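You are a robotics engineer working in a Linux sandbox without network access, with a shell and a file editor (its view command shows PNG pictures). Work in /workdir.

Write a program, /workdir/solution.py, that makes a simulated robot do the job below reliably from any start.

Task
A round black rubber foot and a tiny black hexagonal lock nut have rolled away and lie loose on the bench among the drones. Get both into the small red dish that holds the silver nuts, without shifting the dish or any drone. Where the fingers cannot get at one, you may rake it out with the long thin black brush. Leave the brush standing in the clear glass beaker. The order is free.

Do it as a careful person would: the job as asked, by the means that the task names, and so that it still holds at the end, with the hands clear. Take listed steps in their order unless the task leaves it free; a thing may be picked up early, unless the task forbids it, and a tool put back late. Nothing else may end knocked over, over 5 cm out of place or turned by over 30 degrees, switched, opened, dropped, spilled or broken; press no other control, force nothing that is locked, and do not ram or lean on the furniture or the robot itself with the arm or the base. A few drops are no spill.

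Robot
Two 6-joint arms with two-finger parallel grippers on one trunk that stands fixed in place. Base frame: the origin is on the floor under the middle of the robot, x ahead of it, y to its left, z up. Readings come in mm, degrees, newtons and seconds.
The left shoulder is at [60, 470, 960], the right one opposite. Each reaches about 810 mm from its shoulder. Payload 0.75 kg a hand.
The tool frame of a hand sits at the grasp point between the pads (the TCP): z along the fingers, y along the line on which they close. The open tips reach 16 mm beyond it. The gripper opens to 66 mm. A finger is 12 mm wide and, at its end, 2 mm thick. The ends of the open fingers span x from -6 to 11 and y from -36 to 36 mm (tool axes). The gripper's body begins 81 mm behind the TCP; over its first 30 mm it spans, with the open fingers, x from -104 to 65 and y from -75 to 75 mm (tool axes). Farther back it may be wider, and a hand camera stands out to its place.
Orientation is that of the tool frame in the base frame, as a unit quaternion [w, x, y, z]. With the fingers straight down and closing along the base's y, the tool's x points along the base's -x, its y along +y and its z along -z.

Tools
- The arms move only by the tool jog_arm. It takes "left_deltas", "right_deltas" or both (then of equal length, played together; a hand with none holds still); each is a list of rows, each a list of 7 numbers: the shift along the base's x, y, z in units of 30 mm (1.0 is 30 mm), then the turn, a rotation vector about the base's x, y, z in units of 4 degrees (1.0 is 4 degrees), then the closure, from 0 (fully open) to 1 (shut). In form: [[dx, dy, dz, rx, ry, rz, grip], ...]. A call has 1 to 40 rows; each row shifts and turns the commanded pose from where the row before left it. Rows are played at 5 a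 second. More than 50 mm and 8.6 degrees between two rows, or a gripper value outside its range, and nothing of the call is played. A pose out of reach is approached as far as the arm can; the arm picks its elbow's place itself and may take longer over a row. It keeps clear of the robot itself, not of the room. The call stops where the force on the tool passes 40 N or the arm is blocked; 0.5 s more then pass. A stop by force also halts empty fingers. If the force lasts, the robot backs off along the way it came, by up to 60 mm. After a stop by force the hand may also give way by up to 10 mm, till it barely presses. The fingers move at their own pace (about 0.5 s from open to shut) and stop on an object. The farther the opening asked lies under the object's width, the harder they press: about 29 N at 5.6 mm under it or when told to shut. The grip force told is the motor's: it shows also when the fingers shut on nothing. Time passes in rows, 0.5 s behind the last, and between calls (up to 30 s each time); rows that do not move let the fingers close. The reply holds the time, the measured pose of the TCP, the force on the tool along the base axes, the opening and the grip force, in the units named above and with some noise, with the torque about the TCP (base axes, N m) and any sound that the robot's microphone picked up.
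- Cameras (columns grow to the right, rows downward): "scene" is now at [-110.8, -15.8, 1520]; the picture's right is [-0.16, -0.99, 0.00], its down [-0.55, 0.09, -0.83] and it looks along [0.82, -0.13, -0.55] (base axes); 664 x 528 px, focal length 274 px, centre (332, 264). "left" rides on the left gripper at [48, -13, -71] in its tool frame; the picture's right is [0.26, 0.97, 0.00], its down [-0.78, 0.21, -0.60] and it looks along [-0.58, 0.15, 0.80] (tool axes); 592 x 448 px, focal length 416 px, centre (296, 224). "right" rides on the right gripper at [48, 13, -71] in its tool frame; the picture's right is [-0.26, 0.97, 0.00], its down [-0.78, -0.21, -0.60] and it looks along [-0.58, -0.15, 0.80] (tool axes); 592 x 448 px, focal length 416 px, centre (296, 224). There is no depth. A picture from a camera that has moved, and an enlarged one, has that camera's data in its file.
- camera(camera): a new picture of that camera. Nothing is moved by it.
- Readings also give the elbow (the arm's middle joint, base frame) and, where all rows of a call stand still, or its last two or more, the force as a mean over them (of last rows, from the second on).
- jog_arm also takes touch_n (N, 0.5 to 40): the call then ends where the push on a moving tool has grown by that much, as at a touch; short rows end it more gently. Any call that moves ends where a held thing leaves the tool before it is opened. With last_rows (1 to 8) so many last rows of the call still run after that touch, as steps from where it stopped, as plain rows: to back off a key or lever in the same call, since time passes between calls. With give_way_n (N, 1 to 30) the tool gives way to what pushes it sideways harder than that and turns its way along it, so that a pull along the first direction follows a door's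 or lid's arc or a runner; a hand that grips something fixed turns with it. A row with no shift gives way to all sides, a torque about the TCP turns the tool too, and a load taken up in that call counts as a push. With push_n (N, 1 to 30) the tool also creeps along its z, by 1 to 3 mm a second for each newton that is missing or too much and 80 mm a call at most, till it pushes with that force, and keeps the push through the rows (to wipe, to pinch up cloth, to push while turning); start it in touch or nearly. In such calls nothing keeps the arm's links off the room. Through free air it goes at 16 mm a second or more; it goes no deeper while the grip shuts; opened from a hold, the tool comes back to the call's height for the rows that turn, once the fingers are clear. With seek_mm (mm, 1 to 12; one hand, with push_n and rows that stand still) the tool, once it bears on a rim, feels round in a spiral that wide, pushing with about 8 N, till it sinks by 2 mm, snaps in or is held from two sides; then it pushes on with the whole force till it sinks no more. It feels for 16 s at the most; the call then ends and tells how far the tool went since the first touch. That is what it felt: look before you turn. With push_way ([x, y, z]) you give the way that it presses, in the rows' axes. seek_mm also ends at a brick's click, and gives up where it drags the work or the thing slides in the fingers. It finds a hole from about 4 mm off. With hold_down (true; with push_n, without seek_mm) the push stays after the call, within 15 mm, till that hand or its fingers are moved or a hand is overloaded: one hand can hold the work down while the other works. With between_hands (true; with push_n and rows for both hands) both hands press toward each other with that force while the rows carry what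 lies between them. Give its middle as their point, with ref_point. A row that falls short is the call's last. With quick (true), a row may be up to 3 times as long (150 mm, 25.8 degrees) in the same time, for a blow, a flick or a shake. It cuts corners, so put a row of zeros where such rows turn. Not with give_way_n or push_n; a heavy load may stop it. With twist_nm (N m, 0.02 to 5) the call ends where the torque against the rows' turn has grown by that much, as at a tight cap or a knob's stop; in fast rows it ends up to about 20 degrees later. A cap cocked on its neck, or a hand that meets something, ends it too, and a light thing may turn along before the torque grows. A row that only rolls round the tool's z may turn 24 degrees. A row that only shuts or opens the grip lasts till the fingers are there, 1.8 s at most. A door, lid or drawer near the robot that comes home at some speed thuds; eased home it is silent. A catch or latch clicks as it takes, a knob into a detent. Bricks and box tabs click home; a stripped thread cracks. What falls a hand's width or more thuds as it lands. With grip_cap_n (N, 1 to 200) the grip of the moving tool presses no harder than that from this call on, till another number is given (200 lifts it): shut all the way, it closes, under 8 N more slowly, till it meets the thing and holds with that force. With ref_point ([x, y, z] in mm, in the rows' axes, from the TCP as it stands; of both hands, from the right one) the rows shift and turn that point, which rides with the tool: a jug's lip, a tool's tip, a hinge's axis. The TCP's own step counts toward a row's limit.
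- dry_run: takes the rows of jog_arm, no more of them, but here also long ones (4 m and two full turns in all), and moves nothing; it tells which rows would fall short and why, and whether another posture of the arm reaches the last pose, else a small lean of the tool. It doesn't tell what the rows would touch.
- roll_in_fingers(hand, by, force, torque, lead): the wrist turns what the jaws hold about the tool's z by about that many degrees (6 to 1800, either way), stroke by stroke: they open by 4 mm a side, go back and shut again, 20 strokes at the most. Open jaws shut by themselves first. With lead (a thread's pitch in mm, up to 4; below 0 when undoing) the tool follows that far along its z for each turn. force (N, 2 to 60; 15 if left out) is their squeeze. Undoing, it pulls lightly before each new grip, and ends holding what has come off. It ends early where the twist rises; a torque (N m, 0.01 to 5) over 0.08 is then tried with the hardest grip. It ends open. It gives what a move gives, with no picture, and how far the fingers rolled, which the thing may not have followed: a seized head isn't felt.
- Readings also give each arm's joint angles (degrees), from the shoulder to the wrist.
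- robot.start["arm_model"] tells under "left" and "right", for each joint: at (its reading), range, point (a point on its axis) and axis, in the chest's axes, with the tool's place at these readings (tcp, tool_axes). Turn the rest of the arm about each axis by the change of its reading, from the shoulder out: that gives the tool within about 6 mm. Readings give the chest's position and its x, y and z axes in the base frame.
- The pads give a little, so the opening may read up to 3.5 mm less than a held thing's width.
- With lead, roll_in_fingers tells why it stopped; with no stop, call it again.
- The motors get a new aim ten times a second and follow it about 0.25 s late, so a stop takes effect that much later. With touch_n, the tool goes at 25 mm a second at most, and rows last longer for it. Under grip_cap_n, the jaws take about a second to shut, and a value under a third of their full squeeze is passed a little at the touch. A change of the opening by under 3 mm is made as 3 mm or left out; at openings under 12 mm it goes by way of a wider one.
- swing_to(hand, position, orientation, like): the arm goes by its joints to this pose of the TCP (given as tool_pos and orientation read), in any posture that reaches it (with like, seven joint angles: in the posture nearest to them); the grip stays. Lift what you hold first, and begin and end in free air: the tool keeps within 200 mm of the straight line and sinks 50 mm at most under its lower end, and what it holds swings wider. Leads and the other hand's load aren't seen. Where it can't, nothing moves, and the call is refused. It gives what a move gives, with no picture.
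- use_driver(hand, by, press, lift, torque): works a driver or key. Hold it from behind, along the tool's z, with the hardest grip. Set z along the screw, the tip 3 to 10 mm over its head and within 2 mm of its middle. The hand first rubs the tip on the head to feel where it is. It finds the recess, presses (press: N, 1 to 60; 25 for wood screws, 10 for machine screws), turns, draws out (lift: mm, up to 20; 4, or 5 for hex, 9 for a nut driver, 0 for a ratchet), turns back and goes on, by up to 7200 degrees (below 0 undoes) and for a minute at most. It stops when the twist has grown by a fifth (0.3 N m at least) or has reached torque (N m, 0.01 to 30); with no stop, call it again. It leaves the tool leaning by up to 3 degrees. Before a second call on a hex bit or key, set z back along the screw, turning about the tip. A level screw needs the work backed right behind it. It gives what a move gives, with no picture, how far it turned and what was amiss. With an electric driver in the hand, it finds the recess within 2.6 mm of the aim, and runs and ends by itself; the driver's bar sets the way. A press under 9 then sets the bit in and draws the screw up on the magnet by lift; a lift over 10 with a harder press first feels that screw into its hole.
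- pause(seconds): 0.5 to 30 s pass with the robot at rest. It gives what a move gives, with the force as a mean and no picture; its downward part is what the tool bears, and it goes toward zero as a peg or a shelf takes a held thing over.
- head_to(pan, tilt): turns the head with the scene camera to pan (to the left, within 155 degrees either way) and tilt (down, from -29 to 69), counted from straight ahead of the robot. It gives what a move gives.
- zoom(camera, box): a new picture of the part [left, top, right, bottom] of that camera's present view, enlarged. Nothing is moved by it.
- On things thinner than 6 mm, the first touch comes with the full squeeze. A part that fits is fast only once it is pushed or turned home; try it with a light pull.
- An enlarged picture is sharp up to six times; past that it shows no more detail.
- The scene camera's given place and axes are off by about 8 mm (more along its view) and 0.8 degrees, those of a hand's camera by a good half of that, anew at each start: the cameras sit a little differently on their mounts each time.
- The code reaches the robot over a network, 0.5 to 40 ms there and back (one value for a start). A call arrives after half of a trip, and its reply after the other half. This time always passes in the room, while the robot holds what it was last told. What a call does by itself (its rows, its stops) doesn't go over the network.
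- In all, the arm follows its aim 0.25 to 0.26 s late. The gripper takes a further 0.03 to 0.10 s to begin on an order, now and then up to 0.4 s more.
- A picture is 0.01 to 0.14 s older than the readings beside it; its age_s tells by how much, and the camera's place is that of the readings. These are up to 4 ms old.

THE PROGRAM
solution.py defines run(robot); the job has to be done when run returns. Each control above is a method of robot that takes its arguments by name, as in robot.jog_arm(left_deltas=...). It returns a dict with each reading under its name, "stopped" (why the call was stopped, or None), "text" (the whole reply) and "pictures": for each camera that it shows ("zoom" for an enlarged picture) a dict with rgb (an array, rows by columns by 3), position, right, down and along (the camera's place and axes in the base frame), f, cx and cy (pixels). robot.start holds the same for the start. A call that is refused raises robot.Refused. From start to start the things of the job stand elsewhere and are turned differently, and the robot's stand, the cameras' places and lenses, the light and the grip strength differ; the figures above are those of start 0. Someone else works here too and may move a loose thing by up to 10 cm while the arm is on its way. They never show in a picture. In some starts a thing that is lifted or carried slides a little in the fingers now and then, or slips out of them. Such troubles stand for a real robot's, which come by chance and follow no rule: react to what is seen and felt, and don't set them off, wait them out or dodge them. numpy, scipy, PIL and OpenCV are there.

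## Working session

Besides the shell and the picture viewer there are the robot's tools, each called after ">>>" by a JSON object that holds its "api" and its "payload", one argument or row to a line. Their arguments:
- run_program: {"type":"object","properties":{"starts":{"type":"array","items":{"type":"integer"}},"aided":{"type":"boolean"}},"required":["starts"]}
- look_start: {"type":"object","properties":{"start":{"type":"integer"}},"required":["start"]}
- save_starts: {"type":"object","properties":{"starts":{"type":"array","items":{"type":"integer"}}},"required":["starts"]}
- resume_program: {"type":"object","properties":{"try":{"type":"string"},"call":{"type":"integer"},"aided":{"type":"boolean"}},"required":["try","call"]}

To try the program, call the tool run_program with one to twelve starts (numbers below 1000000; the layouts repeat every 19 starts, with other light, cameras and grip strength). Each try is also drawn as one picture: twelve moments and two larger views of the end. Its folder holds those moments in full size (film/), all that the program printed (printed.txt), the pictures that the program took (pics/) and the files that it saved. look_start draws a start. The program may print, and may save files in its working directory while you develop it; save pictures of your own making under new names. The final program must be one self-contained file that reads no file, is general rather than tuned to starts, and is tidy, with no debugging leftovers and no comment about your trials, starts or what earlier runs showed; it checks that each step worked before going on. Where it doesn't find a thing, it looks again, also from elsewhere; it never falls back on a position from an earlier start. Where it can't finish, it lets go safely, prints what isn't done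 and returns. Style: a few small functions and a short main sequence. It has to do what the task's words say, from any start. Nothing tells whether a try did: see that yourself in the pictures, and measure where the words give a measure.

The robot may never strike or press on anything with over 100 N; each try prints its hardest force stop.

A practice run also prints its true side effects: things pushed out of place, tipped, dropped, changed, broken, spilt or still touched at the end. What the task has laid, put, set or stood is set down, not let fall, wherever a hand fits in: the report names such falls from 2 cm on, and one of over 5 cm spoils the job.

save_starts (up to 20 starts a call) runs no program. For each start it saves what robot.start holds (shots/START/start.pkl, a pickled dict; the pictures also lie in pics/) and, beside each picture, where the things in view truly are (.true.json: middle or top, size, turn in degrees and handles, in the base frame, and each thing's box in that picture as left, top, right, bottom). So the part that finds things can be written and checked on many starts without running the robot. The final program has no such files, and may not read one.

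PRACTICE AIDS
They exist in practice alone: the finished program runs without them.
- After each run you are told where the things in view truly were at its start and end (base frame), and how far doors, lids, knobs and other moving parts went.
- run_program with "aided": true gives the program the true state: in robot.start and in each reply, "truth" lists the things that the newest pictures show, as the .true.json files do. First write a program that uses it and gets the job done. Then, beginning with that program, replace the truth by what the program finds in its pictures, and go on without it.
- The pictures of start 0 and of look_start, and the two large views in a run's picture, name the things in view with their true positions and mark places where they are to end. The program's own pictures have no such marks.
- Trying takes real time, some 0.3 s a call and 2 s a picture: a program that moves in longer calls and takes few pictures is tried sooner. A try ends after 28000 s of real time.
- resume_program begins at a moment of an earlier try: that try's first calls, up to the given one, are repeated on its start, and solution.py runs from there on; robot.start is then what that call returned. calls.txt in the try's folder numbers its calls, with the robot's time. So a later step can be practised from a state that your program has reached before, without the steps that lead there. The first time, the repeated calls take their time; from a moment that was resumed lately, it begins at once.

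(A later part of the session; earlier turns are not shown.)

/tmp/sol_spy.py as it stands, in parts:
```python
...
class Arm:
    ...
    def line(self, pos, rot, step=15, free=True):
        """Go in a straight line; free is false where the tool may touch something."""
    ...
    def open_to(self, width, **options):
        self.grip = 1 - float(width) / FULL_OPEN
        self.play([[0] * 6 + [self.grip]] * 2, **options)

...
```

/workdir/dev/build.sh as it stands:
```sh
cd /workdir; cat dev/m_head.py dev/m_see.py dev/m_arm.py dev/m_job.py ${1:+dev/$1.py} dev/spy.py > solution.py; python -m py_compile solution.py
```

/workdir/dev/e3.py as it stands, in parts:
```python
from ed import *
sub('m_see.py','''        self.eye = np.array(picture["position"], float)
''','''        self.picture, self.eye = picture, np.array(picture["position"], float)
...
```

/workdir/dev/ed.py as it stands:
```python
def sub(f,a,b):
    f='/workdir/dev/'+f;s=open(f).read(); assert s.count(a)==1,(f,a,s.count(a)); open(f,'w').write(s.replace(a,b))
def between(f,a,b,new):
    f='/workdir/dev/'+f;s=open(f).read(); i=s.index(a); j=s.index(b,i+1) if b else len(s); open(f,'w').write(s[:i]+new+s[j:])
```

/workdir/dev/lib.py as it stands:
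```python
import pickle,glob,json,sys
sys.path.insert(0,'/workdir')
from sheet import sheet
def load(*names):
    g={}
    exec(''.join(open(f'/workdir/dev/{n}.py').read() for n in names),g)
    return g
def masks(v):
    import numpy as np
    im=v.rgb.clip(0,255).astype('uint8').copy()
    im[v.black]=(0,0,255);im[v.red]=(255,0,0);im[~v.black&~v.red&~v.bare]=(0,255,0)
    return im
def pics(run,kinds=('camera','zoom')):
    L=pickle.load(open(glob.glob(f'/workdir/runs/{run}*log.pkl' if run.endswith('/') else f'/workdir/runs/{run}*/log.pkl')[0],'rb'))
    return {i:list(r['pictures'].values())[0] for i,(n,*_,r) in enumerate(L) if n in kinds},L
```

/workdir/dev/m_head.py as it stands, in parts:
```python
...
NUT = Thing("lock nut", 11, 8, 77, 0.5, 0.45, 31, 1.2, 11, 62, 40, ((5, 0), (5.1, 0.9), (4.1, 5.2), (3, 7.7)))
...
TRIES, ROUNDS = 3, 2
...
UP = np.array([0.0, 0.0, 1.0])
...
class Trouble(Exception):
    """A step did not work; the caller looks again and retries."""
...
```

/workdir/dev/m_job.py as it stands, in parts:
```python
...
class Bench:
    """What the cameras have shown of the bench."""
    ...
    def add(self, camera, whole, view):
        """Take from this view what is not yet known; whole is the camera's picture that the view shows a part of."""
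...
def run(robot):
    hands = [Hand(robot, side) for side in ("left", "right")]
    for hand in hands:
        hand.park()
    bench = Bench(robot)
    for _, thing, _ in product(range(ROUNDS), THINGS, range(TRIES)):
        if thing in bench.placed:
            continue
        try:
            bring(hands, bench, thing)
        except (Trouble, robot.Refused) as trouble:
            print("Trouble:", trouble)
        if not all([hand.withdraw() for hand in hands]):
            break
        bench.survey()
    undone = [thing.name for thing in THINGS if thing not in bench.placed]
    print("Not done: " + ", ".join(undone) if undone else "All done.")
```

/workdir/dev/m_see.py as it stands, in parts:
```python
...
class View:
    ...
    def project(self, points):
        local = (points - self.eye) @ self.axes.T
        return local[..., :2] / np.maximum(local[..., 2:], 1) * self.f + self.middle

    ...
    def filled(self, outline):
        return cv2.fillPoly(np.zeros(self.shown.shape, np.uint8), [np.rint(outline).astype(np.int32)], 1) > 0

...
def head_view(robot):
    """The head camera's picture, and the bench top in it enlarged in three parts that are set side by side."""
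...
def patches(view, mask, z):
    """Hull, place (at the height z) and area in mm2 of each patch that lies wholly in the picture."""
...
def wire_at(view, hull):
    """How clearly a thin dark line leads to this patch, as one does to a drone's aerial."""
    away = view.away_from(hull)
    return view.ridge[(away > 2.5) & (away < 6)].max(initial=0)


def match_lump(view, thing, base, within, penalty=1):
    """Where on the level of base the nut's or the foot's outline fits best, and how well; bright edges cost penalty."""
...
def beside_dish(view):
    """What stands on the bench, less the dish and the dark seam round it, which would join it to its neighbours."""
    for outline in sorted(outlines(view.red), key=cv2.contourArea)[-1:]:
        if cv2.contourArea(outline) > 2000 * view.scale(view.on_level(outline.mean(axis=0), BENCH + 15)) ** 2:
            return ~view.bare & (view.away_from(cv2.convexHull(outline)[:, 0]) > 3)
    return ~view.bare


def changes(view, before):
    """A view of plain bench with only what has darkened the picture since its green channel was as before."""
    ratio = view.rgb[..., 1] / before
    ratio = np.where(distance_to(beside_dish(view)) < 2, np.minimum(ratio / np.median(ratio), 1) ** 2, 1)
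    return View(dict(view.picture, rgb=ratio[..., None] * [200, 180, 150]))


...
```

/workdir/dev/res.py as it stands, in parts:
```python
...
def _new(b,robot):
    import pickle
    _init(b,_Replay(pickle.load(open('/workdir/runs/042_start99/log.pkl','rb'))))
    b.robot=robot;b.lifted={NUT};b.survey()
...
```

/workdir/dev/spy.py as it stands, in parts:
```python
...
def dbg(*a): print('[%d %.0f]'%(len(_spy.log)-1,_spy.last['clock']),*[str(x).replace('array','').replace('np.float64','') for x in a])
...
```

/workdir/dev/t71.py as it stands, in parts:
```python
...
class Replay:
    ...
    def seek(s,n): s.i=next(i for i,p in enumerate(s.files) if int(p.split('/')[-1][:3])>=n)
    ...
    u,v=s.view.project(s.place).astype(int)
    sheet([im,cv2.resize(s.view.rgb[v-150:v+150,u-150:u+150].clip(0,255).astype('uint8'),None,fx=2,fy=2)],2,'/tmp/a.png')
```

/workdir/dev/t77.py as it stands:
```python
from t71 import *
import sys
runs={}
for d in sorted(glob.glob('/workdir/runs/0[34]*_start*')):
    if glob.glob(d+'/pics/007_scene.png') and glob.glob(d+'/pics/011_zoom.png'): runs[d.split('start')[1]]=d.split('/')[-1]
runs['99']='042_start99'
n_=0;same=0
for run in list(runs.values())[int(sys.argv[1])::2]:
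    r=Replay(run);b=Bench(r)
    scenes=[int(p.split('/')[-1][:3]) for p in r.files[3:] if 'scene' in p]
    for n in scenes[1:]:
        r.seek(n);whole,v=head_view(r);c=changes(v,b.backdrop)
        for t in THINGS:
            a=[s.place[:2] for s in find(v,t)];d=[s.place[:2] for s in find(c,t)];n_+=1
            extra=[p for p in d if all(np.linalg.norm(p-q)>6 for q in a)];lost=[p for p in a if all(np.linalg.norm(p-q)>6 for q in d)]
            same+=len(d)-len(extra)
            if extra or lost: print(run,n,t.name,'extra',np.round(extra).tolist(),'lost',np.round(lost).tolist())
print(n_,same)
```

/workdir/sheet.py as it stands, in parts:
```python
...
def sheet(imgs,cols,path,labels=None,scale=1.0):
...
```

```bash
cd /workdir/dev; cat > t79.py <<'E'
from t71 import *
ims=[]
b=Bench(Replay('042_start99'));r=Replay('047_start99')
scenes=[int(p.split('/')[-1][:3]) for p in r.files if 'scene' in p];print(scenes)
for n,p in ((scenes[-6],(358,-286)),(scenes[-5],(358,-286)),(scenes[-4],(324,-338))):
    r.seek(n);whole,v=head_view(r);c=changes(v,b.backdrop);p=np.r_[p,903.]
    for w in v,c:
        for hull,place,area in patches(w,beside_dish(w),903.6):
            if np.linalg.norm(place-p)<14: print(n,w is c,'area',round(area),np.round(cv2.minAreaRect(hull)[1]),'black',w.black[w.filled(hull)].mean().round(2),'wire',wire_at(w,hull).round(2),'score',match_lump(w,NUT,np.r_[place[:2],900],6)[1].round(2))
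    u,w=v.project(p).astype(int);sl=np.s_[w-40:w+40,u-40:u+40];up=lambda a:cv2.resize(np.uint8(a),None,fx=4,fy=4,interpolation=cv2.INTER_NEAREST)
    ims.append(np.vstack([up(v.rgb.clip(0,255)[sl]),up(c.rgb.clip(0,255)[sl])]))
sheet(ims,7,'/tmp/a.png')
E
python t79.py
```

```text
[68, 81, 122, 185, 233, 286]
68 False area 18 [10.  4.] black 0.83 wire 0.31 score 0.54
68 True area 26 [12.  6.] black 0.89 wire 0.29 score 0.83
81 False area 18 [10.  4.] black 0.83 wire 0.3 score 0.53
81 True area 27 [12.  6.] black 0.88 wire 0.31 score 0.82
122 False area 18 [11.  5.] black 0.91 wire 0.2 score 0.65
122 False area 11 [5. 6.] black 0.91 wire 0.38 score 0.64
122 True area 56 [11. 14.] black 0.84 wire 0.01 score 0.86
```

View /tmp/a.png

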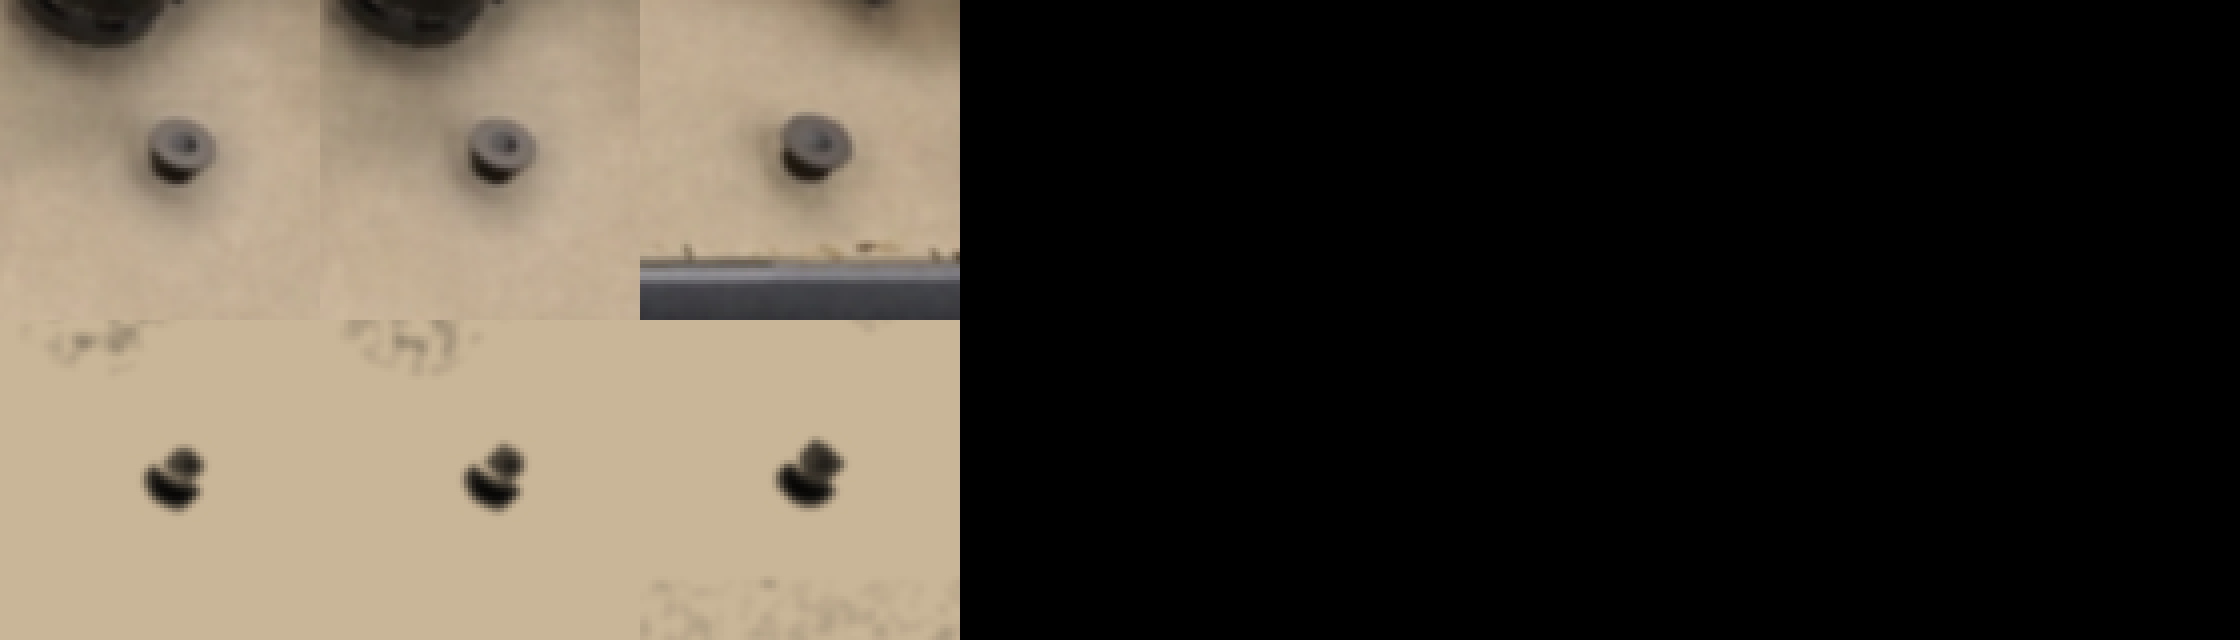

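```bash
cd /workdir/dev; python - <<'E'
from ed import *
sub('m_see.py','beside_dish(view)) < 2, np','beside_dish(view)) < 4, np')
E
python t79.py | grep True; export OMP_NUM_THREADS=1; (timeout 560 python t77.py 0 > /tmp/o0 & timeout 560 python t77.py 1 > /tmp/o1; wait); cat /tmp/o0 /tmp/o1 | grep -c "extra \[\] "; cat /tmp/o0 /tmp/o1 | grep "extra \[\] " | grep -v brush | cut -c1-100 | head -24;  cat /tmp/o0 /tmp/o1 | grep -v "extra \[\] " | cut -c1-100 | head -30
```

```text
68 True area 31 [13.  7.] black 0.9 wire 0.24 score 0.87
81 True area 31 [13.  7.] black 0.9 wire 0.22 score 0.88
81 True area 11 [6. 5.] black 0.97 wire 0.3 score 0.88
122 True area 76 [13. 16.] black 0.95 wire 0.02 score 0.92
30
036_start80 58 lock nut extra [] lost [[700.0, 272.0]]
036_start80 110 lock nut extra [] lost [[700.0, 271.0]]
046_start120 71 lock nut extra [] lost [[425.0, -369.0]]
046_start120 86 lock nut extra [] lost [[425.0, -370.0]]
046_start120 138 lock nut extra [] lost [[424.0, -370.0]]
046_start120 192 lock nut extra [] lost [[425.0, -370.0]]
498 197
030_start17 47 lock nut extra [[390.0, -176.0]] lost []
042_start99 59 lock nut extra [[296.0, -289.0]] lost []
042_start99 118 lock nut extra [[295.0, -289.0]] lost []
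042_start99 176 lock nut extra [[295.0, -289.0]] lost [[698.0, 281.0]]
042_start99 190 lock nut extra [[295.0, -289.0]] lost [[699.0, 281.0]]
042_start99 238 lock nut extra [[296.0, -289.0]] lost []
042_start99 292 lock nut extra [[295.0, -289.0]] lost [[698.0, 280.0]]
042_start99 303 lock nut extra [[295.0, -289.0]] lost []
042_start99 357 lock nut extra [[296.0, -289.0]] lost [[698.0, 281.0]]
042_start99 368 lock nut extra [[296.0, -289.0]] lost [[698.0, 280.0]]
501 197
```

```bash
cd /workdir/dev; python - <<'E'
from ed import *
sub('m_see.py',', 1) ** 2, 1)',', 1) ** 2.5, 1)')
E
python t79.py | grep True; export OMP_NUM_THREADS=1; (timeout 560 python t77.py 0 > /tmp/o0 & timeout 560 python t77.py 1 > /tmp/o1; wait); cat /tmp/o0 /tmp/o1 | grep -c "extra \[\] "; cat /tmp/o0 /tmp/o1 | grep "extra \[\] " | grep -v brush | cut -c1-100 | head -24;  cat /tmp/o0 /tmp/o1 | grep -v "extra \[\] " | cut -c1-100 | head -30; grep -h "locate lock" ../runs/030_start17/dev.txt | cut -c1-140
```

```text
68 True area 70 [13. 13.] black 0.9 wire 0.03 score 0.93
81 True area 74 [12. 15.] black 0.92 wire 0.05 score 0.93
122 True area 85 [13. 17.] black 0.97 wire 0.03 score 0.95
54
036_start80 58 lock nut extra [] lost [[700.0, 272.0]]
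036_start80 110 lock nut extra [] lost [[700.0, 271.0]]
046_start120 71 lock nut extra [] lost [[425.0, -369.0]]
046_start120 86 lock nut extra [] lost [[425.0, -370.0]]
046_start120 138 lock nut extra [] lost [[424.0, -370.0]]
046_start120 192 lock nut extra [] lost [[425.0, -370.0]]
030_start12 166 brush extra [[563.0, 157.0]] lost []
032_start46 190 brush extra [[617.0, 134.0]] lost [[535.0, 135.0]]
035_start78 163 brush extra [[575.0, 292.0]] lost []
046_start120 192 brush extra [[668.0, 199.0]] lost []
498 178
030_start17 47 lock nut extra [[390.0, -175.0]] lost []
042_start63 171 brush extra [[661.0, 231.0]] lost []
042_start99 59 lock nut extra [[295.0, -289.0]] lost []
042_start99 118 lock nut extra [[296.0, -289.0]] lost []
042_start99 176 lock nut extra [[295.0, -289.0]] lost [[698.0, 281.0]]
042_start99 190 lock nut extra [[295.0, -289.0]] lost [[699.0, 281.0]]
042_start99 238 lock nut extra [[295.0, -289.0]] lost []
042_start99 292 lock nut extra [[295.0, -289.0]] lost [[698.0, 280.0]]
042_start99 303 lock nut extra [[296.0, -289.0]] lost []
042_start99 357 lock nut extra [[296.0, -289.0]] lost [[698.0, 281.0]]
042_start99 368 lock nut extra [[295.0, -289.0]] lost [[698.0, 280.0]]
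501 191
[13 13] locate lock nut [-21.4   0.    0. ] ('true', [360.0, -263.0, 904.0], 0, ([-3.5, -0.5, -4. ]))
[51 66] locate lock nut [3.  2.1 0. ] ('true', [372.0, -174.0, 904.0], 98, ([-2.4, -3.5, -4. ]))
[64 81] locate lock nut [-21.2  -0.    0. ] ('true', [437.0, -202.0, 904.0], 98, ([-3.1, -1.3, -4. ]))
```

```bash
cd /workdir/dev; cat > drop.py <<'E'

_D={'n':0};_rng=np.random.default_rng();ROUNDS=5
_pd0=put_in_dish
def put_in_dish(hand,bench,shift):
    if _D['n']<4:
        home=_D.setdefault('home',hand.load.pos.copy())
        way=(bench.dish.middle+shift-home)*[1,1,0];way/=np.linalg.norm(way)
        rail=_D['n']==3
        target=home+[-65,_rng.uniform(10,70),12] if rail else home+way*_rng.uniform(0,110)+62*UP
        hand.line(np.r_[target[:2],home[2]+62],hand.rot);hand.line(target,hand.rot)
        hand.load=None;hand.open_to(hand.opening+6);_D['n']+=1
        t=_spy.truth
        dbg('DROP',_D['n'],'drone',[v['centre'] for k,v in t.items() if k=='long-range drone'],'dish',t['nut dish']['centre'])
        raise Trouble('test drop')
    _pd0(hand,bench,shift)
_br0=bring
def bring(hands,bench,thing):
    if thing is not NUT: bench.placed.add(thing);return
    _br0(hands,bench,thing)
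E
sh build.sh drop; cat brief.sh
```

```text
# usage: brief.sh N pattern  (last N runs)
cd /workdir
for d in $(ls -d runs/* | tail -$1); do echo "== $d"; grep -E "${2:-Trouble|lifted|] left|released|done|Error|spy}" $d/dev.txt | cut -c1-${3:-170}; done
```

>>> {"api": "run_program", "payload": {
  "starts": [99,63,70,89,93,54],
  "aided": true
}}

```text
start 99: the program ran to its end; ended at 862 s after 731 calls; force stops 0; side effects: none; picture: runs/048_start99/film.png
truly, at the start (base frame, mm): rubber foot middle [360.0, -198.0, 911.0], turned -88.0 degrees; nut dish middle [449.0, -89.0, 911.0], turned -87.0 degrees; lock nut middle [360.0, -313.0, 904.0], turned -70.0 degrees; flux brush middle [347.0, 52.0, 906.0], turned -90.0 degrees; lab beaker middle [544.0, 247.0, 947.0], turned 72.0 degrees; propeller nut middle [391.0, -275.0, 938.0], turned -90.0 degrees; long-range drone motor middle [391.0, -275.0, 920.0], turned to 0.0 degrees (shut 0.0, open 360.0); spare nut middle [438.0, -111.0, 906.0], turned -80.0 degrees; spare nut middle [464.0, -112.0, 906.0], turned -51.0 degrees; spare nut middle [466.0, -89.0, 906.0], turned -38.0 degrees; propeller middle [532.0, -241.0, 904.0], turned 157.0 degrees; long-range drone middle [485.0, -405.0, 945.0], turned -94.0 degrees; propeller nut middle [590.0, -286.0, 938.0], turned -90.0 degrees; calibration key middle [605.0, 563.0, 945.0], slid to -0.0 (shut 0.0, open 2.0); screw-on propeller middle [323.0, -525.0, 1000.0], turned -90.0 degrees; long-range drone motor middle [590.0, -286.0, 920.0], turned to 0.0 degrees (shut 0.0, open 360.0)
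truly, at the end (base frame, mm): rubber foot middle [360.0, -198.0, 911.0], turned -88.0 degrees; nut dish middle [449.0, -89.0, 911.0], turned -87.0 degrees; lock nut middle [378.0, -195.0, 904.0], turned -85.0 degrees; flux brush middle [347.0, 52.0, 906.0], turned -90.0 degrees; lab beaker middle [544.0, 247.0, 947.0], turned 72.0 degrees; cargo drone tracking ball middle [362.0, -609.0, 1109.0], turned 178.0 degrees; cargo drone tracking ball middle [361.0, -593.0, 1076.0], turned 178.0 degrees; screw-on propeller middle [323.0, -525.0, 1000.0], turned -90.0 degrees; cargo drone motor middle [329.0, -536.0, 987.0], turned to -0.0 degrees (shut 0.0, open 360.0); propeller nut middle [362.0, -518.0, 938.0], turned -90.0 degrees; long-range drone motor middle [362.0, -518.0, 920.0], turned to 0.0 degrees (shut 0.0, open 360.0); propeller nut middle [391.0, -275.0, 938.0], turned -90.0 degrees; long-range drone motor middle [391.0, -275.0, 920.0], turned to 0.0 degrees (shut 0.0, open 360.0); screw-on propeller middle [535.0, -532.0, 1000.0], turned -90.0 degrees; long-range drone middle [485.0, -405.0, 945.0], turned -94.0 degrees; cargo drone motor middle [541.0, -543.0, 987.0], turned to -0.0 degrees (shut 0.0, open 360.0)
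truly, parts that move: long-range drone motor turns from 0 (shut) to 360 (open) degrees: 0 at the start, 0 to 0 on the way, 0 at the end; calibration key slides from 0 (shut) to 2 (open) mm: -0 at the start, -0 to -0 on the way, -0 at the end; long-range drone motor turns from 0 (shut) to 360 (open) degrees: 0 at the start, 0 to 0 on the way, 0 at the end; cargo drone motor turns from 0 (shut) to 360 (open) degrees: -0 at the start, -0 to -0 on the way, -0 at the end; cargo drone motor turns from 0 (shut) to 360 (open) degrees: -0 at the start, -0 to -0 on the way, -0 at the end; long-range drone motor turns from 0 (shut) to 360 (open) degrees: 0 at the start, 0 to 0 on the way, 0 at the end; cargo drone motor turns from 0 (shut) to 360 (open) degrees: -0 at the start, -0 to -0 on the way, -0 at the end; long-range drone motor turns from 0 (shut) to 360 (open) degrees: 0 at the start, 0 to 0 on the way, 0 at the end

start 63: the program ran to its end; ended at 361 s after 304 calls; force stops 0; side effects: none; picture: runs/048_start63/film.png
truly, at the start (base frame, mm): rubber foot middle [481.0, -56.0, 911.0], turned 44.0 degrees; nut dish middle [436.0, 61.0, 911.0], turned 11.0 degrees; flux brush middle [347.0, 102.0, 906.0], turned -90.0 degrees; lab beaker middle [517.0, 209.0, 947.0], turned 94.0 degrees; cargo drone tracking ball middle [362.0, -559.0, 1109.0], turned 178.0 degrees; cargo drone tracking ball middle [361.0, -543.0, 1076.0], turned 178.0 degrees; screw-on propeller middle [323.0, -475.0, 1000.0], turned -90.0 degrees; cargo drone motor middle [329.0, -486.0, 987.0], turned to -0.0 degrees (shut 0.0, open 360.0); propeller nut middle [362.0, -468.0, 938.0], turned -90.0 degrees; long-range drone motor middle [362.0, -468.0, 920.0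], turned to 0.0 degrees (shut 0.0, open 360.0); cargo drone middle [439.0, -628.0, 1000.0], turned 178.0 degrees; screw-on propeller middle [535.0, -482.0, 1000.0], turned -90.0 degrees; cargo drone motor middle [541.0, -493.0, 987.0], turned to -0.0 degrees (shut 0.0, open 360.0); spare nut middle [411.0, 72.0, 906.0], turned 26.0 degrees; long-range drone middle [485.0, -355.0, 945.0], turned -94.0 degrees; spare nut middle [434.0, 78.0, 906.0], turned 60.0 degrees
truly, at the end (base frame, mm): rubber foot middle [481.0, -56.0, 911.0], turned 44.0 degrees; nut dish middle [436.0, 61.0, 911.0], turned 11.0 degrees; flux brush middle [347.0, 102.0, 906.0], turned -90.0 degrees; lab beaker middle [517.0, 209.0, 947.0], turned 94.0 degrees; cargo drone tracking ball middle [362.0, -559.0, 1109.0], turned 178.0 degrees; cargo drone tracking ball middle [361.0, -543.0, 1076.0], turned 178.0 degrees; screw-on propeller middle [323.0, -475.0, 1000.0], turned -90.0 degrees; cargo drone motor middle [329.0, -486.0, 987.0], turned to -0.0 degrees (shut 0.0, open 360.0); long-range drone motor middle [362.0, -468.0, 920.0], turned to 0.0 degrees (shut 0.0, open 360.0); cargo drone middle [439.0, -628.0, 1000.0], turned 178.0 degrees; screw-on propeller middle [535.0, -482.0, 1000.0], turned -90.0 degrees; cargo drone motor middle [541.0, -493.0, 987.0], turned to -0.0 degrees (shut 0.0, open 360.0); long-range drone middle [485.0, -355.0, 945.0], turned -94.0 degrees; long-range drone motor middle [391.0, -225.0, 920.0], turned to 0.0 degrees (shut 0.0, open 360.0); screw-on propeller middle [310.0, -770.0, 1000.0], turned -90.0 degrees; cargo drone tracking ball middle [567.0, -586.0, 1000.0], turned 178.0 degrees
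truly, parts that move: cargo drone motor turns from 0 (shut) to 360 (open) degrees: -0 at the start, -0 to -0 on the way, -0 at the end; long-range drone motor turns from 0 (shut) to 360 (open) degrees: 0 at the start, 0 to 0 on the way, 0 at the end; cargo drone motor turns from 0 (shut) to 360 (open) degrees: -0 at the start, -0 to -0 on the way, -0 at the end; long-range drone motor turns from 0 (shut) to 360 (open) degrees: 0 at the start, 0 to 0 on the way, 0 at the end; long-range drone motor turns from 0 (shut) to 360 (open) degrees: 0 at the start, 0 to 0 on the way, 0 at the end; cargo drone motor turns from 0 (shut) to 360 (open) degrees: -0 at the start, -0 to -0 on the way, -0 at the end; long-range drone motor turns from 0 (shut) to 360 (open) degrees: 0 at the start, 0 to 0 on the way, 0 at the end; long-range drone motor turns from 0 (shut) to 360 (open) degrees: 0 at the start, 0 to 0 on the way, 0 at the end

start 70: the program ran to its end; ended at 896 s after 766 calls; force stops 0; side effects: stray nut on the floor; picture: runs/048_start70/film.png
truly, at the start (base frame, mm): rubber foot middle [326.0, -104.0, 911.0], turned 49.0 degrees; nut dish middle [460.0, 38.0, 911.0], turned -8.0 degrees; flux brush middle [347.0, 152.0, 906.0], turned -90.0 degrees; lab beaker middle [512.0, 404.0, 947.0], turned -37.0 degrees; cargo drone tracking ball middle [362.0, -509.0, 1109.0], turned 178.0 degrees; cargo drone tracking ball middle [361.0, -493.0, 1076.0], turned 178.0 degrees; screw-on propeller middle [323.0, -425.0, 1000.0], turned -90.0 degrees; cargo drone motor middle [329.0, -436.0, 987.0], turned to -0.0 degrees (shut 0.0, open 360.0); propeller nut middle [362.0, -418.0, 938.0], turned -90.0 degrees; cargo drone middle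 [439.0, -578.0, 1000.0], turned 178.0 degrees; long-range drone motor middle [362.0, -418.0, 920.0], turned to 0.0 degrees (shut 0.0, open 360.0); screw-on propeller middle [535.0, -432.0, 1000.0], turned -90.0 degrees; screw-on propeller middle [310.0, -720.0, 1000.0], turned -90.0 degrees; cargo drone motor middle [541.0, -443.0, 987.0], turned to -0.0 degrees (shut 0.0, open 360.0); cargo drone tracking ball middle [567.0, -536.0, 1000.0], turned 178.0 degrees; propeller nut middle [552.0, -436.0, 938.0], turned -90.0 degrees
truly, at the end (base frame, mm): rubber foot middle [326.0, -104.0, 911.0], turned 49.0 degrees; nut dish middle [460.0, 38.0, 911.0], turned -8.0 degrees; flux brush middle [347.0, 152.0, 906.0], turned -90.0 degrees; lab beaker middle [512.0, 404.0, 947.0], turned -37.0 degrees; cargo drone tracking ball middle [362.0, -509.0, 1109.0], turned 178.0 degrees; cargo drone tracking ball middle [361.0, -493.0, 1076.0], turned 178.0 degrees; screw-on propeller middle [323.0, -425.0, 1000.0], turned -90.0 degrees; cargo drone motor middle [329.0, -436.0, 987.0], turned to -0.0 degrees (shut 0.0, open 360.0); propeller nut middle [362.0, -418.0, 938.0], turned -90.0 degrees; long-range drone motor middle [362.0, -418.0, 920.0], turned to 0.0 degrees (shut 0.0, open 360.0); cargo drone middle [439.0, -578.0, 1000.0], turned 178.0 degrees; screw-on propeller middle [535.0, -432.0, 1000.0], turned -90.0 degrees; screw-on propeller middle [310.0, -720.0, 1000.0], turned -90.0 degrees; cargo drone motor middle [541.0, -443.0, 987.0], turned to -0.0 degrees (shut 0.0, open 360.0); cargo drone tracking ball middle [567.0, -536.0, 1000.0], turned 178.0 degrees; long-range drone middle [485.0, -305.0, 945.0], turned -94.0 degrees
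truly, parts that move: cargo drone motor turns from 0 (shut) to 360 (open) degrees: -0 at the start, -0 to -0 on the way, -0 at the end; long-range drone motor turns from 0 (shut) to 360 (open) degrees: 0 at the start, -0.6 to 0 on the way, 0 at the end; cargo drone motor turns from 0 (shut) to 360 (open) degrees: -0 at the start, -0 to -0 on the way, -0 at the end; long-range drone motor turns from 0 (shut) to 360 (open) degrees: 0 at the start, -0.7 to 0 on the way, -0.6 at the end; long-range drone motor turns from 0 (shut) to 360 (open) degrees: 0 at the start, 0 to 0 on the way, 0 at the end; long-range drone motor turns from 0 (shut) to 360 (open) degrees: 0 at the start, 0 to 0 on the way, 0 at the end; cargo drone motor turns from 0 (shut) to 360 (open) degrees: -0 at the start, -0 to -0 on the way, -0 at the end; box clasp turns from 0 (shut) to 120 (open) degrees: 0 at the start, 0 to 0 on the way, 0 at the end

start 89: the program ran to its end; ended at 880 s after 754 calls; force stops 0; side effects: none; picture: runs/048_start89/film.png
truly, at the start (base frame, mm): rubber foot middle [326.0, -104.0, 911.0], turned 49.0 degrees; nut dish middle [460.0, 38.0, 911.0], turned -8.0 degrees; flux brush middle [347.0, 152.0, 906.0], turned -90.0 degrees; lab beaker middle [512.0, 404.0, 947.0], turned -37.0 degrees; cargo drone tracking ball middle [362.0, -509.0, 1109.0], turned 178.0 degrees; cargo drone tracking ball middle [361.0, -493.0, 1076.0], turned 178.0 degrees; screw-on propeller middle [323.0, -425.0, 1000.0], turned -90.0 degrees; cargo drone motor middle [329.0, -436.0, 987.0], turned to -0.0 degrees (shut 0.0, open 360.0); propeller nut middle [362.0, -418.0, 938.0], turned -90.0 degrees; cargo drone middle [439.0, -578.0, 1000.0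], turned 178.0 degrees; long-range drone motor middle [362.0, -418.0, 920.0], turned to 0.0 degrees (shut 0.0, open 360.0); screw-on propeller middle [535.0, -432.0, 1000.0], turned -90.0 degrees; screw-on propeller middle [310.0, -720.0, 1000.0], turned -90.0 degrees; cargo drone motor middle [541.0, -443.0, 987.0], turned to -0.0 degrees (shut 0.0, open 360.0); cargo drone motor middle [320.0, -713.0, 987.0], turned to -0.0 degrees (shut 0.0, open 360.0); cargo drone tracking ball middle [567.0, -536.0, 1000.0], turned 178.0 degrees
truly, at the end (base frame, mm): rubber foot middle [326.0, -104.0, 911.0], turned 49.0 degrees; nut dish middle [460.0, 38.0, 911.0], turned -8.0 degrees; flux brush middle [347.0, 152.0, 906.0], turned -90.0 degrees; lab beaker middle [512.0, 404.0, 947.0], turned -37.0 degrees; cargo drone tracking ball middle [362.0, -509.0, 1109.0], turned 178.0 degrees; cargo drone tracking ball middle [361.0, -493.0, 1076.0], turned 178.0 degrees; screw-on propeller middle [323.0, -425.0, 1000.0], turned -90.0 degrees; cargo drone motor middle [329.0, -436.0, 987.0], turned to -0.0 degrees (shut 0.0, open 360.0); long-range drone motor middle [361.0, -421.0, 920.0], turned to -0.0 degrees (shut 0.0, open 360.0); cargo drone middle [439.0, -578.0, 1000.0], turned 178.0 degrees; screw-on propeller middle [535.0, -432.0, 1000.0], turned -90.0 degrees; screw-on propeller middle [310.0, -720.0, 1000.0], turned -90.0 degrees; cargo drone motor middle [541.0, -443.0, 987.0], turned to -0.0 degrees (shut 0.0, open 360.0); cargo drone motor middle [320.0, -713.0, 987.0], turned to -0.0 degrees (shut 0.0, open 360.0); cargo drone tracking ball middle [567.0, -536.0, 1000.0], turned 178.0 degrees; long-range drone middle [482.0, -306.0, 945.0], turned -93.0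 degrees
truly, parts that move: cargo drone motor turns from 0 (shut) to 360 (open) degrees: -0 at the start, -0 to -0 on the way, -0 at the end; long-range drone motor turns from 0 (shut) to 360 (open) degrees: 0 at the start, 0 to 0 on the way, -0 at the end; cargo drone motor turns from 0 (shut) to 360 (open) degrees: -0 at the start, -0 to -0 on the way, -0 at the end; cargo drone motor turns from 0 (shut) to 360 (open) degrees: -0 at the start, -0 to -0 on the way, -0 at the end; long-range drone motor turns from 0 (shut) to 360 (open) degrees: 0 at the start, 0 to 0 on the way, -0 at the end; long-range drone motor turns from 0 (shut) to 360 (open) degrees: 0 at the start, 0 to 0 on the way, -0 at the end; long-range drone motor turns from 0 (shut) to 360 (open) degrees: 0 at the start, 0 to 0 on the way, -0 at the end; cargo drone motor turns from 0 (shut) to 360 (open) degrees: -0 at the start, -0 to -0 on the way, -0 at the end

start 93: the program ran to its end; ended at 278 s after 229 calls; force stops 0; side effects: none; picture: runs/048_start93/film.png
truly, at the start (base frame, mm): rubber foot middle [324.0, -52.0, 911.0], turned 154.0 degrees; nut dish middle [447.0, 22.0, 911.0], turned 159.0 degrees; lock nut middle [360.0, -263.0, 904.0], turned -70.0 degrees; flux brush middle [347.0, 102.0, 906.0], turned -90.0 degrees; lab beaker middle [398.0, 318.0, 947.0], turned -74.0 degrees; propeller nut middle [391.0, -225.0, 938.0], turned -90.0 degrees; long-range drone motor middle [391.0, -225.0, 920.0], turned to 0.0 degrees (shut 0.0, open 360.0); spare nut middle [462.0, -1.0, 906.0], turned 174.0 degrees; propeller middle [532.0, -191.0, 904.0], turned 157.0 degrees; long-range drone middle [485.0, -355.0, 945.0], turned -94.0 degrees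; propeller nut middle [590.0, -236.0, 938.0], turned -90.0 degrees; screw-on propeller middle [323.0, -475.0, 1000.0], turned -90.0 degrees; cargo drone motor middle [329.0, -486.0, 987.0], turned to -0.0 degrees (shut 0.0, open 360.0); long-range drone motor middle [590.0, -236.0, 920.0], turned to 0.0 degrees (shut 0.0, open 360.0); scout drone motor middle [678.0, 163.0, 1059.0], turned to -0.0 degrees (shut 0.0, open 360.0)
truly, at the end (base frame, mm): rubber foot middle [324.0, -52.0, 911.0], turned 154.0 degrees; nut dish middle [447.0, 22.0, 911.0], turned 159.0 degrees; lock nut middle [451.0, 25.0, 906.0], turned -146.0 degrees; flux brush middle [347.0, 102.0, 906.0], turned -90.0 degrees; lab beaker middle [398.0, 318.0, 947.0], turned -74.0 degrees; cargo drone tracking ball middle [362.0, -559.0, 1109.0], turned 178.0 degrees; cargo drone tracking ball middle [361.0, -543.0, 1076.0], turned 178.0 degrees; screw-on propeller middle [323.0, -475.0, 1000.0], turned -90.0 degrees; cargo drone motor middle [329.0, -486.0, 987.0], turned to -0.0 degrees (shut 0.0, open 360.0); propeller nut middle [362.0, -468.0, 938.0], turned -90.0 degrees; long-range drone motor middle [362.0, -468.0, 920.0], turned to 0.0 degrees (shut 0.0, open 360.0); cargo drone middle [439.0, -628.0, 1000.0], turned 178.0 degrees; screw-on propeller middle [535.0, -482.0, 1000.0], turned -90.0 degrees; cargo drone motor middle [541.0, -493.0, 987.0], turned to -0.0 degrees (shut 0.0, open 360.0); long-range drone middle [485.0, -355.0, 945.0], turned -94.0 degrees; long-range drone motor middle [391.0, -225.0, 920.0], turned to 0.0 degrees (shut 0.0, open 360.0)
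truly, parts that move: long-range drone motor turns from 0 (shut) to 360 (open) degrees: 0 at the start, 0 to 0 on the way, 0 at the end; cargo drone motor turns from 0 (shut) to 360 (open) degrees: -0 at the start, -0 to -0 on the way, -0 at the end; long-range drone motor turns from 0 (shut) to 360 (open) degrees: 0 at the start, 0 to 0 on the way, 0 at the end; scout drone motor turns from 0 (shut) to 360 (open) degrees: -0 at the start, -0 to -0 on the way, -0 at the end; cargo drone motor turns from 0 (shut) to 360 (open) degrees: -0 at the start, -0 to -0 on the way, -0 at the end; long-range drone motor turns from 0 (shut) to 360 (open) degrees: 0 at the start, 0 to 0 on the way, 0 at the end; cargo drone motor turns from 0 (shut) to 360 (open) degrees: -0 at the start, -0 to -0 on the way, -0 at the end; long-range drone motor turns from 0 (shut) to 360 (open) degrees: 0 at the start, 0 to 0 on the way, 0 at the end

start 54: the program ran to its end; ended at 311 s after 272 calls; force stops 0; side effects: none; picture: runs/048_start54/film.png
truly, at the start (base frame, mm): rubber foot middle [404.0, 45.0, 911.0], turned 117.0 degrees; nut dish middle [480.0, -20.0, 911.0], turned -90.0 degrees; flux brush middle [347.0, 152.0, 906.0], turned -90.0 degrees; lab beaker middle [419.0, 135.0, 947.0], turned 99.0 degrees; cargo drone tracking ball middle [362.0, -509.0, 1109.0], turned 178.0 degrees; cargo drone tracking ball middle [361.0, -493.0, 1076.0], turned 178.0 degrees; screw-on propeller middle [323.0, -425.0, 1000.0], turned -90.0 degrees; cargo drone motor middle [329.0, -436.0, 987.0], turned to -0.0 degrees (shut 0.0, open 360.0); propeller nut middle [362.0, -418.0, 938.0], turned -90.0 degrees; cargo drone middle [439.0, -578.0, 1000.0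], turned 178.0 degrees; long-range drone motor middle [362.0, -418.0, 920.0], turned to 0.0 degrees (shut 0.0, open 360.0); screw-on propeller middle [310.0, -720.0, 1000.0], turned -90.0 degrees; screw-on propeller middle [535.0, -432.0, 1000.0], turned -90.0 degrees; cargo drone motor middle [320.0, -713.0, 987.0], turned to -0.0 degrees (shut 0.0, open 360.0); cargo drone motor middle [541.0, -443.0, 987.0], turned to -0.0 degrees (shut 0.0, open 360.0); cargo drone tracking ball middle [567.0, -536.0, 1000.0], turned 178.0 degrees
truly, at the end (base frame, mm): rubber foot middle [404.0, 45.0, 911.0], turned 117.0 degrees; nut dish middle [480.0, -20.0, 911.0], turned -90.0 degrees; lock nut middle [489.0, -6.0, 906.0], turned -58.0 degrees; flux brush middle [347.0, 152.0, 906.0], turned -90.0 degrees; lab beaker middle [419.0, 135.0, 947.0], turned 99.0 degrees; cargo drone tracking ball middle [362.0, -509.0, 1109.0], turned 178.0 degrees; cargo drone tracking ball middle [361.0, -493.0, 1076.0], turned 178.0 degrees; screw-on propeller middle [323.0, -425.0, 1000.0], turned -90.0 degrees; cargo drone motor middle [329.0, -436.0, 987.0], turned to -0.0 degrees (shut 0.0, open 360.0); propeller nut middle [362.0, -418.0, 938.0], turned -90.0 degrees; long-range drone motor middle [362.0, -418.0, 920.0], turned to 0.0 degrees (shut 0.0, open 360.0); cargo drone middle [439.0, -578.0, 1000.0], turned 178.0 degrees; screw-on propeller middle [535.0, -432.0, 1000.0], turned -90.0 degrees; screw-on propeller middle [310.0, -720.0, 1000.0], turned -90.0 degrees; cargo drone motor middle [541.0, -443.0, 987.0], turned to -0.0 degrees (shut 0.0, open 360.0); cargo drone motor middle [320.0, -713.0, 987.0], turned to -0.0 degrees (shut 0.0, open 360.0)
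truly, parts that move: cargo drone motor turns from 0 (shut) to 360 (open) degrees: -0 at the start, -0 to -0 on the way, -0 at the end; long-range drone motor turns from 0 (shut) to 360 (open) degrees: 0 at the start, 0 to 0 on the way, 0 at the end; cargo drone motor turns from 0 (shut) to 360 (open) degrees: -0 at the start, -0 to -0 on the way, -0 at the end; cargo drone motor turns from 0 (shut) to 360 (open) degrees: -0 at the start, -0 to -0 on the way, -0 at the end; long-range drone motor turns from 0 (shut) to 360 (open) degrees: 0 at the start, 0 to 0 on the way, 0 at the end; long-range drone motor turns from 0 (shut) to 360 (open) degrees: 0 at the start, 0 to 0 on the way, 0 at the end; long-range drone motor turns from 0 (shut) to 360 (open) degrees: 0 at the start, 0 to 0 on the way, 0 at the end; cargo drone motor turns from 0 (shut) to 360 (open) degrees: -0 at the start, -0 to -0 on the way, -0 at the end
```

```bash
cd /workdir; for s in 99 63 70 89 93 54; do echo "== $s"; grep -E "DROP|Trouble|locate|plan lock|grasped|done" runs/048_start$s/dev.txt | grep -v "test drop" | sed -E "s/locate lock nut \[[^]]*\] \('true', /at /; s/, \(\[.*//; s/\.0//g; s/lock nut//; s/elbow.*//; s/Trouble: /!/; s/ dish .*//" | cut -c1-60 | head -34 | tr '\n' '|'; echo; done
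```

```text
== 99
[10 7] plan  16.8 right tilt 0 swing -70 |[13 13] at [360, -313, 904], 0|!the  is no longer before the fingers|[23 23] plan  8.7 right tilt 5 swing -60 |[26 28] at [357, -257, 904], 0|[46 52] grasped  8.7 17.2|[50 59] DROP 1 drone [[485, -405, 945]]|!the  or its goal is nowhere in sight|!the  or its goal is nowhere in sight|!the  or its goal is nowhere in sight|!the  or its goal is nowhere in sight|!the  or its goal is nowhere in sight|!the  or its goal is nowhere in sight|!the  or its goal is nowhere in sight|!the  or its goal is nowhere in sight|!the  or its goal is nowhere in sight|!the  or its goal is nowhere in sight|!the  or its goal is nowhere in sight|!the  or its goal is nowhere in sight|!the  or its goal is nowhere in sight|Not done: |
== 63
[10 8] plan  17.4 right tilt 0 swing -80 |[13 14] at [360, -263, 904], 0|[33 41] grasped  10.2 11.4|[42 54] grasped  9.1 9.3|[46 60] DROP 1 drone [[485, -355, 945]]|[54 66] plan  10.9 right tilt 5 swing -50 |[57 72] at [357, -219, 904], 0|[77 99] grasped  10.1 3.3|[81 105] DROP 2 drone [[485, -355, 945]]|[89 110] plan  25.1 right tilt 15 swing -90 |[92 117] at [357, -270, 904], 98|[112 145] grasped  11.5 11.6|[116 151] DROP 3 drone [[485, -355, 945]]|[134 157] plan  14.1 right tilt 0 swing -10 |[137 165] at [361, -254, 904], 0|[156 188] grasped  10.1 10.4|[160 194] DROP 4 drone [[485, -355, 945]]|!the  or its goal is nowhere in sight|!the  or its goal is nowhere in sight|All done.|
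== 70
[10 7] plan  18.4 right tilt 0 swing 90 |[13 14] at [360, -213, 904], 0|[35 44] grasped  9.9 13|[56 68] grasped  8.8 15.2|[60 75] DROP 1 drone [[485, -305, 945]]|[68 81] plan  0 right tilt 0 swing 0 |[71 87] at [418, -116, 904], 0|[106 125] grasped  9.2 10.1|[110 131] DROP 2 drone [[485, -305, 945]]|[118 136] plan  10.7 right tilt 0 swing 70 |[121 142] at [369, -127, 904], 98|[142 167] grasped  10.2 10.8|[156 183] grasped  11.6 9.2|[160 189] DROP 3 drone [[485, -305, 945]]|[178 194] plan  28.6 right tilt 0 swing -10 |[181 201] at [386, -208, 904], 0|!the fingers missed the |[206 228] plan  30 right tilt 0 swing 10 |[209 233] at [386, -206, 904], 0|[241 269] grasped  8.8 10.6|[245 276] DROP 4 drone [[485, -305, 945]]|!the  or its goal is nowhere in sight|!the  or its goal is nowhere in sight|!the  or its goal is nowhere in sight|!the  or its goal is nowhere in sight|!the  or its goal is nowhere in sight|!the  or its goal is nowhere in sight|!the  or its goal is nowhere in sight|!the  or its goal is nowhere in sight|!the  or its goal is nowhere in sight|!the  or its goal is nowhere in sight|Not done: |
== 89
[10 7] plan  16.2 right tilt 0 swing 90 |[13 15] at [360, -213, 904], 0|[33 39] grasped  9.9 17.1|[42 51] grasped  9 8.8|[46 57] DROP 1 drone [[485, -305, 945]]|[54 63] plan  0 right tilt 0 swing 0 |[57 69] at [410, -123, 904], 98|[79 94] grasped  11.2 12|[89 106] grasped  7 27.9|[93 112] DROP 2 drone [[485, -305, 945]]|[101 118] plan  6.4 right tilt 0 swing 10 |[104 124] at [420, -148, 904], 98|[125 148] grasped  7.4 13.4|[129 155] DROP 3 drone [[485, -305, 945]]|[147 160] plan  26.2 right tilt 0 swing 0 |[150 168] at [391, -222, 904], 180|[171 192] grasped  10.2 11.5|[175 199] DROP 4 drone [[482, -306, 945]]|!the  or its goal is nowhere in sight|!the  or its goal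 is nowhere in sight|!the  or its goal is nowhere in sight|!the  or its goal is nowhere in sight|!the  or its goal is nowhere in sight|!the  or its goal is nowhere in sight|!the  or its goal is nowhere in sight|!the  or its goal is nowhere in sight|!the  or its goal is nowhere in sight|!the  or its goal is nowhere in sight|!the  or its goal is nowhere in sight|Not done: |
== 93
[10 9] plan  15.1 right tilt 0 swing -80 |[13 15] at [360, -263, 904], 0|[33 40] grasped  10.3 9.9|[42 52] grasped  9.1 9.5|[46 59] DROP 1 drone [[485, -355, 945]]|[54 66] plan  1.5 right tilt 0 swing 30 |[57 72] at [377, -168, 904], 180|[81 101] grasped  8.7 18.4|[85 108] DROP 2 drone [[485, -355, 945]]|[93 113] plan  16.3 right tilt 0 swing 90 |[96 120] at [359, -266, 904], 180|[118 150] grasped  10.6 6|[122 156] DROP 3 drone [[485, -355, 945]]|[140 163] plan  30.5 right tilt 0 swing 20 |!the  is not where it was seen|[151 177] plan  4 right tilt 0 swing 80 |[154 185] at [347, -187, 904], 98|[174 210] grasped  7.4 10.6|[178 217] DROP 4 drone [[485, -355, 945]]|[186 224] plan  0 right tilt 0 swing 0 |[189 229] at [293, -190, 903], 98|[209 254] grasped  9.1 10.1|All done.|
== 54
[10 8] plan  16.3 right tilt 0 swing 90 |[13 15] at [360, -213, 904], 0|[32 38] grasped  9 13.9|[36 44] DROP 1 drone [[485, -305, 945]]|[44 51] plan  4.7 right tilt 5 swing -60 |[47 57] at [340, -154, 904], 180|!the  is no longer before the fingers|[73 83] plan  5.7 right tilt 5 swing -80 |[76 90] at [340, -154, 904], 180|[96 114] grasped  9.2 8.9|[100 119] DROP 2 drone [[485, -305, 945]]|[118 124] plan  18.3 right tilt 0 swing -20 |[121 132] at [358, -206, 904], 180|[142 157] grasped  8.8 18.9|[146 161] DROP 3 drone [[485, -305, 945]]|[154 166] plan  19.5 right tilt 5 swing 30 |[157 172] at [357, -206, 904], 180|[177 196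] grasped  9.2 9.3|[181 203] DROP 4 drone [[485, -305, 945]]|[189 209] plan  0 right tilt 0 swing 0 |[192 214] at [294, -201, 903], 180|!the fingers missed the |[228 253] plan  2.4 right tilt 0 swing -20 |[231 258] at [294, -201, 903], 180|[253 288] grasped  8.8 17.2|All done.|
```

```bash
cd /workdir; grep -A9 "DROP 4" runs/048_start63/dev.txt | cut -c1-150 | head -8; grep -v mount runs/048_start63/dev.txt | tail -9 | cut -c1-170; cd dev; cat > t80.py <<'E'
from t71 import *
ims=[]
for run in ('048_start63','048_start89','048_start70'):
    L=pickle.load(open(f'/workdir/runs/{run}/log.pkl','rb'))
    k=int([l for l in open(f'/workdir/runs/{run}/dev.txt') if 'DROP 4' in l][0][1:].split()[0])
    zs=[i for i in range(k,len(L)) if L[i][0]=='zoom'][:3]
    print(run,L[k][2]['right_tool_pos'],[(i,t['centre']) for i in range(k-1,len(L)) for t in L[i][2].get('truth') or [] if t['name']=='lock nut'][:3])
    pan=np.hstack([L[i][2]['pictures']['zoom']['rgb'] for i in zs]);ims.append(pan[230:528,1000:1700])
sheet(ims,2,'/tmp/a.png')
E
python t80.py
```

```text
[160 194] DROP 4 drone [[485.0, -355.0, 945.0]] dish [436.0, 61.0, 911.0]
Trouble: test drop
[168 200] contents s(-1,-18) s(2,17) s(22,-12) s(25,14) s(-22,15) s(-26,-17)
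[168 200] bench scene beaker [512. 221. 995.] dish (([428.6,  71.3]), 331) sights [[], [[474.0, -46.0]], [[333.0, 161.0]]] placed ['r', 'b']
[170 204] mount [ 48.1   5.4 -66.9]
[171 204] contents s(-1,-18) s(25,14) s(-21,16) s(22,-12) s(1,17) s(-27,-16)
[171 204] bench right beaker [512. 221. 995.] dish (([428.6,  71.3]), 331) sights [[], [[474.0, -46.0], [484.0, -50.0]], [[333.0, 161.0], [343.0, 149.
[173 206] mount [ 48.1   5.4 -66.9]
[286 340] bench right beaker [512. 221. 995.] dish (([428.6,  71.2]), 328) sights [[], [[474.0, -46.0], [485.0, -50.0], [485.0, -49.0], [482.0, -49.0], [480.0, -54.0]], [
[288 343] bench right beaker [512. 221. 995.] dish (([428.6,  71.2]), 328) sights [[], [[474.0, -46.0], [485.0, -50.0], [485.0, -49.0], [482.0, -49.0], [480.0, -54.0], [4
[290 345] bench right beaker [512. 221. 995.] dish (([428.6,  71.2]), 328) sights [[], [[474.0, -46.0], [485.0, -50.0], [485.0, -49.0], [482.0, -49.0], [480.0, -54.0], [4
[292 348] bench right beaker [512. 221. 995.] dish (([428.6,  71.2]), 328) sights [[], [[474.0, -46.0], [485.0, -50.0], [485.0, -49.0], [482.0, -49.0], [480.0, -54.0], [4
[297 355] contents l(-38,-34) s(24,14) s(1,17) s(-1,-18) s(-28,-16) s(21,-12) s(-21,16)
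[297 355] bench left beaker [512. 221. 995.] dish (([428.6,  71.2]), 328) sights [[], [[474.0, -46.0], [485.0, -50.0], [485.0, -49.0], [482.0, -49.0], [480.0, -54.0], [48
[304 360] contents s(-1,-18) s(1,17) s(22,-12) s(25,14) s(-22,15) s(-26,-17)
[304 360] bench scene beaker [512. 221. 995.] dish (([428.6,  71.3]), 328) sights [[], [[474.0, -46.0]], [[333.0, 161.0]]] placed ['r', 'l', 'b']
All done.
048_start63 [295.2, -213.2, 926.1] [(159, [292.0, -214.0, 915.0]), (160, [292.0, -214.0, 903.0]), (161, [292.0, -214.0, 903.0])]
048_start89 [294.7, -175.8, 928.5] [(174, [289.0, -173.0, 916.0]), (175, [288.0, -173.0, 903.0]), (176, [288.0, -173.0, 903.0])]
048_start70 [293.2, -186.6, 928.7] [(244, [290.0, -184.0, 914.0]), (245, [220.0, -200.0, 134.0]), (246, [82.0, -178.0, 4.0])]
```

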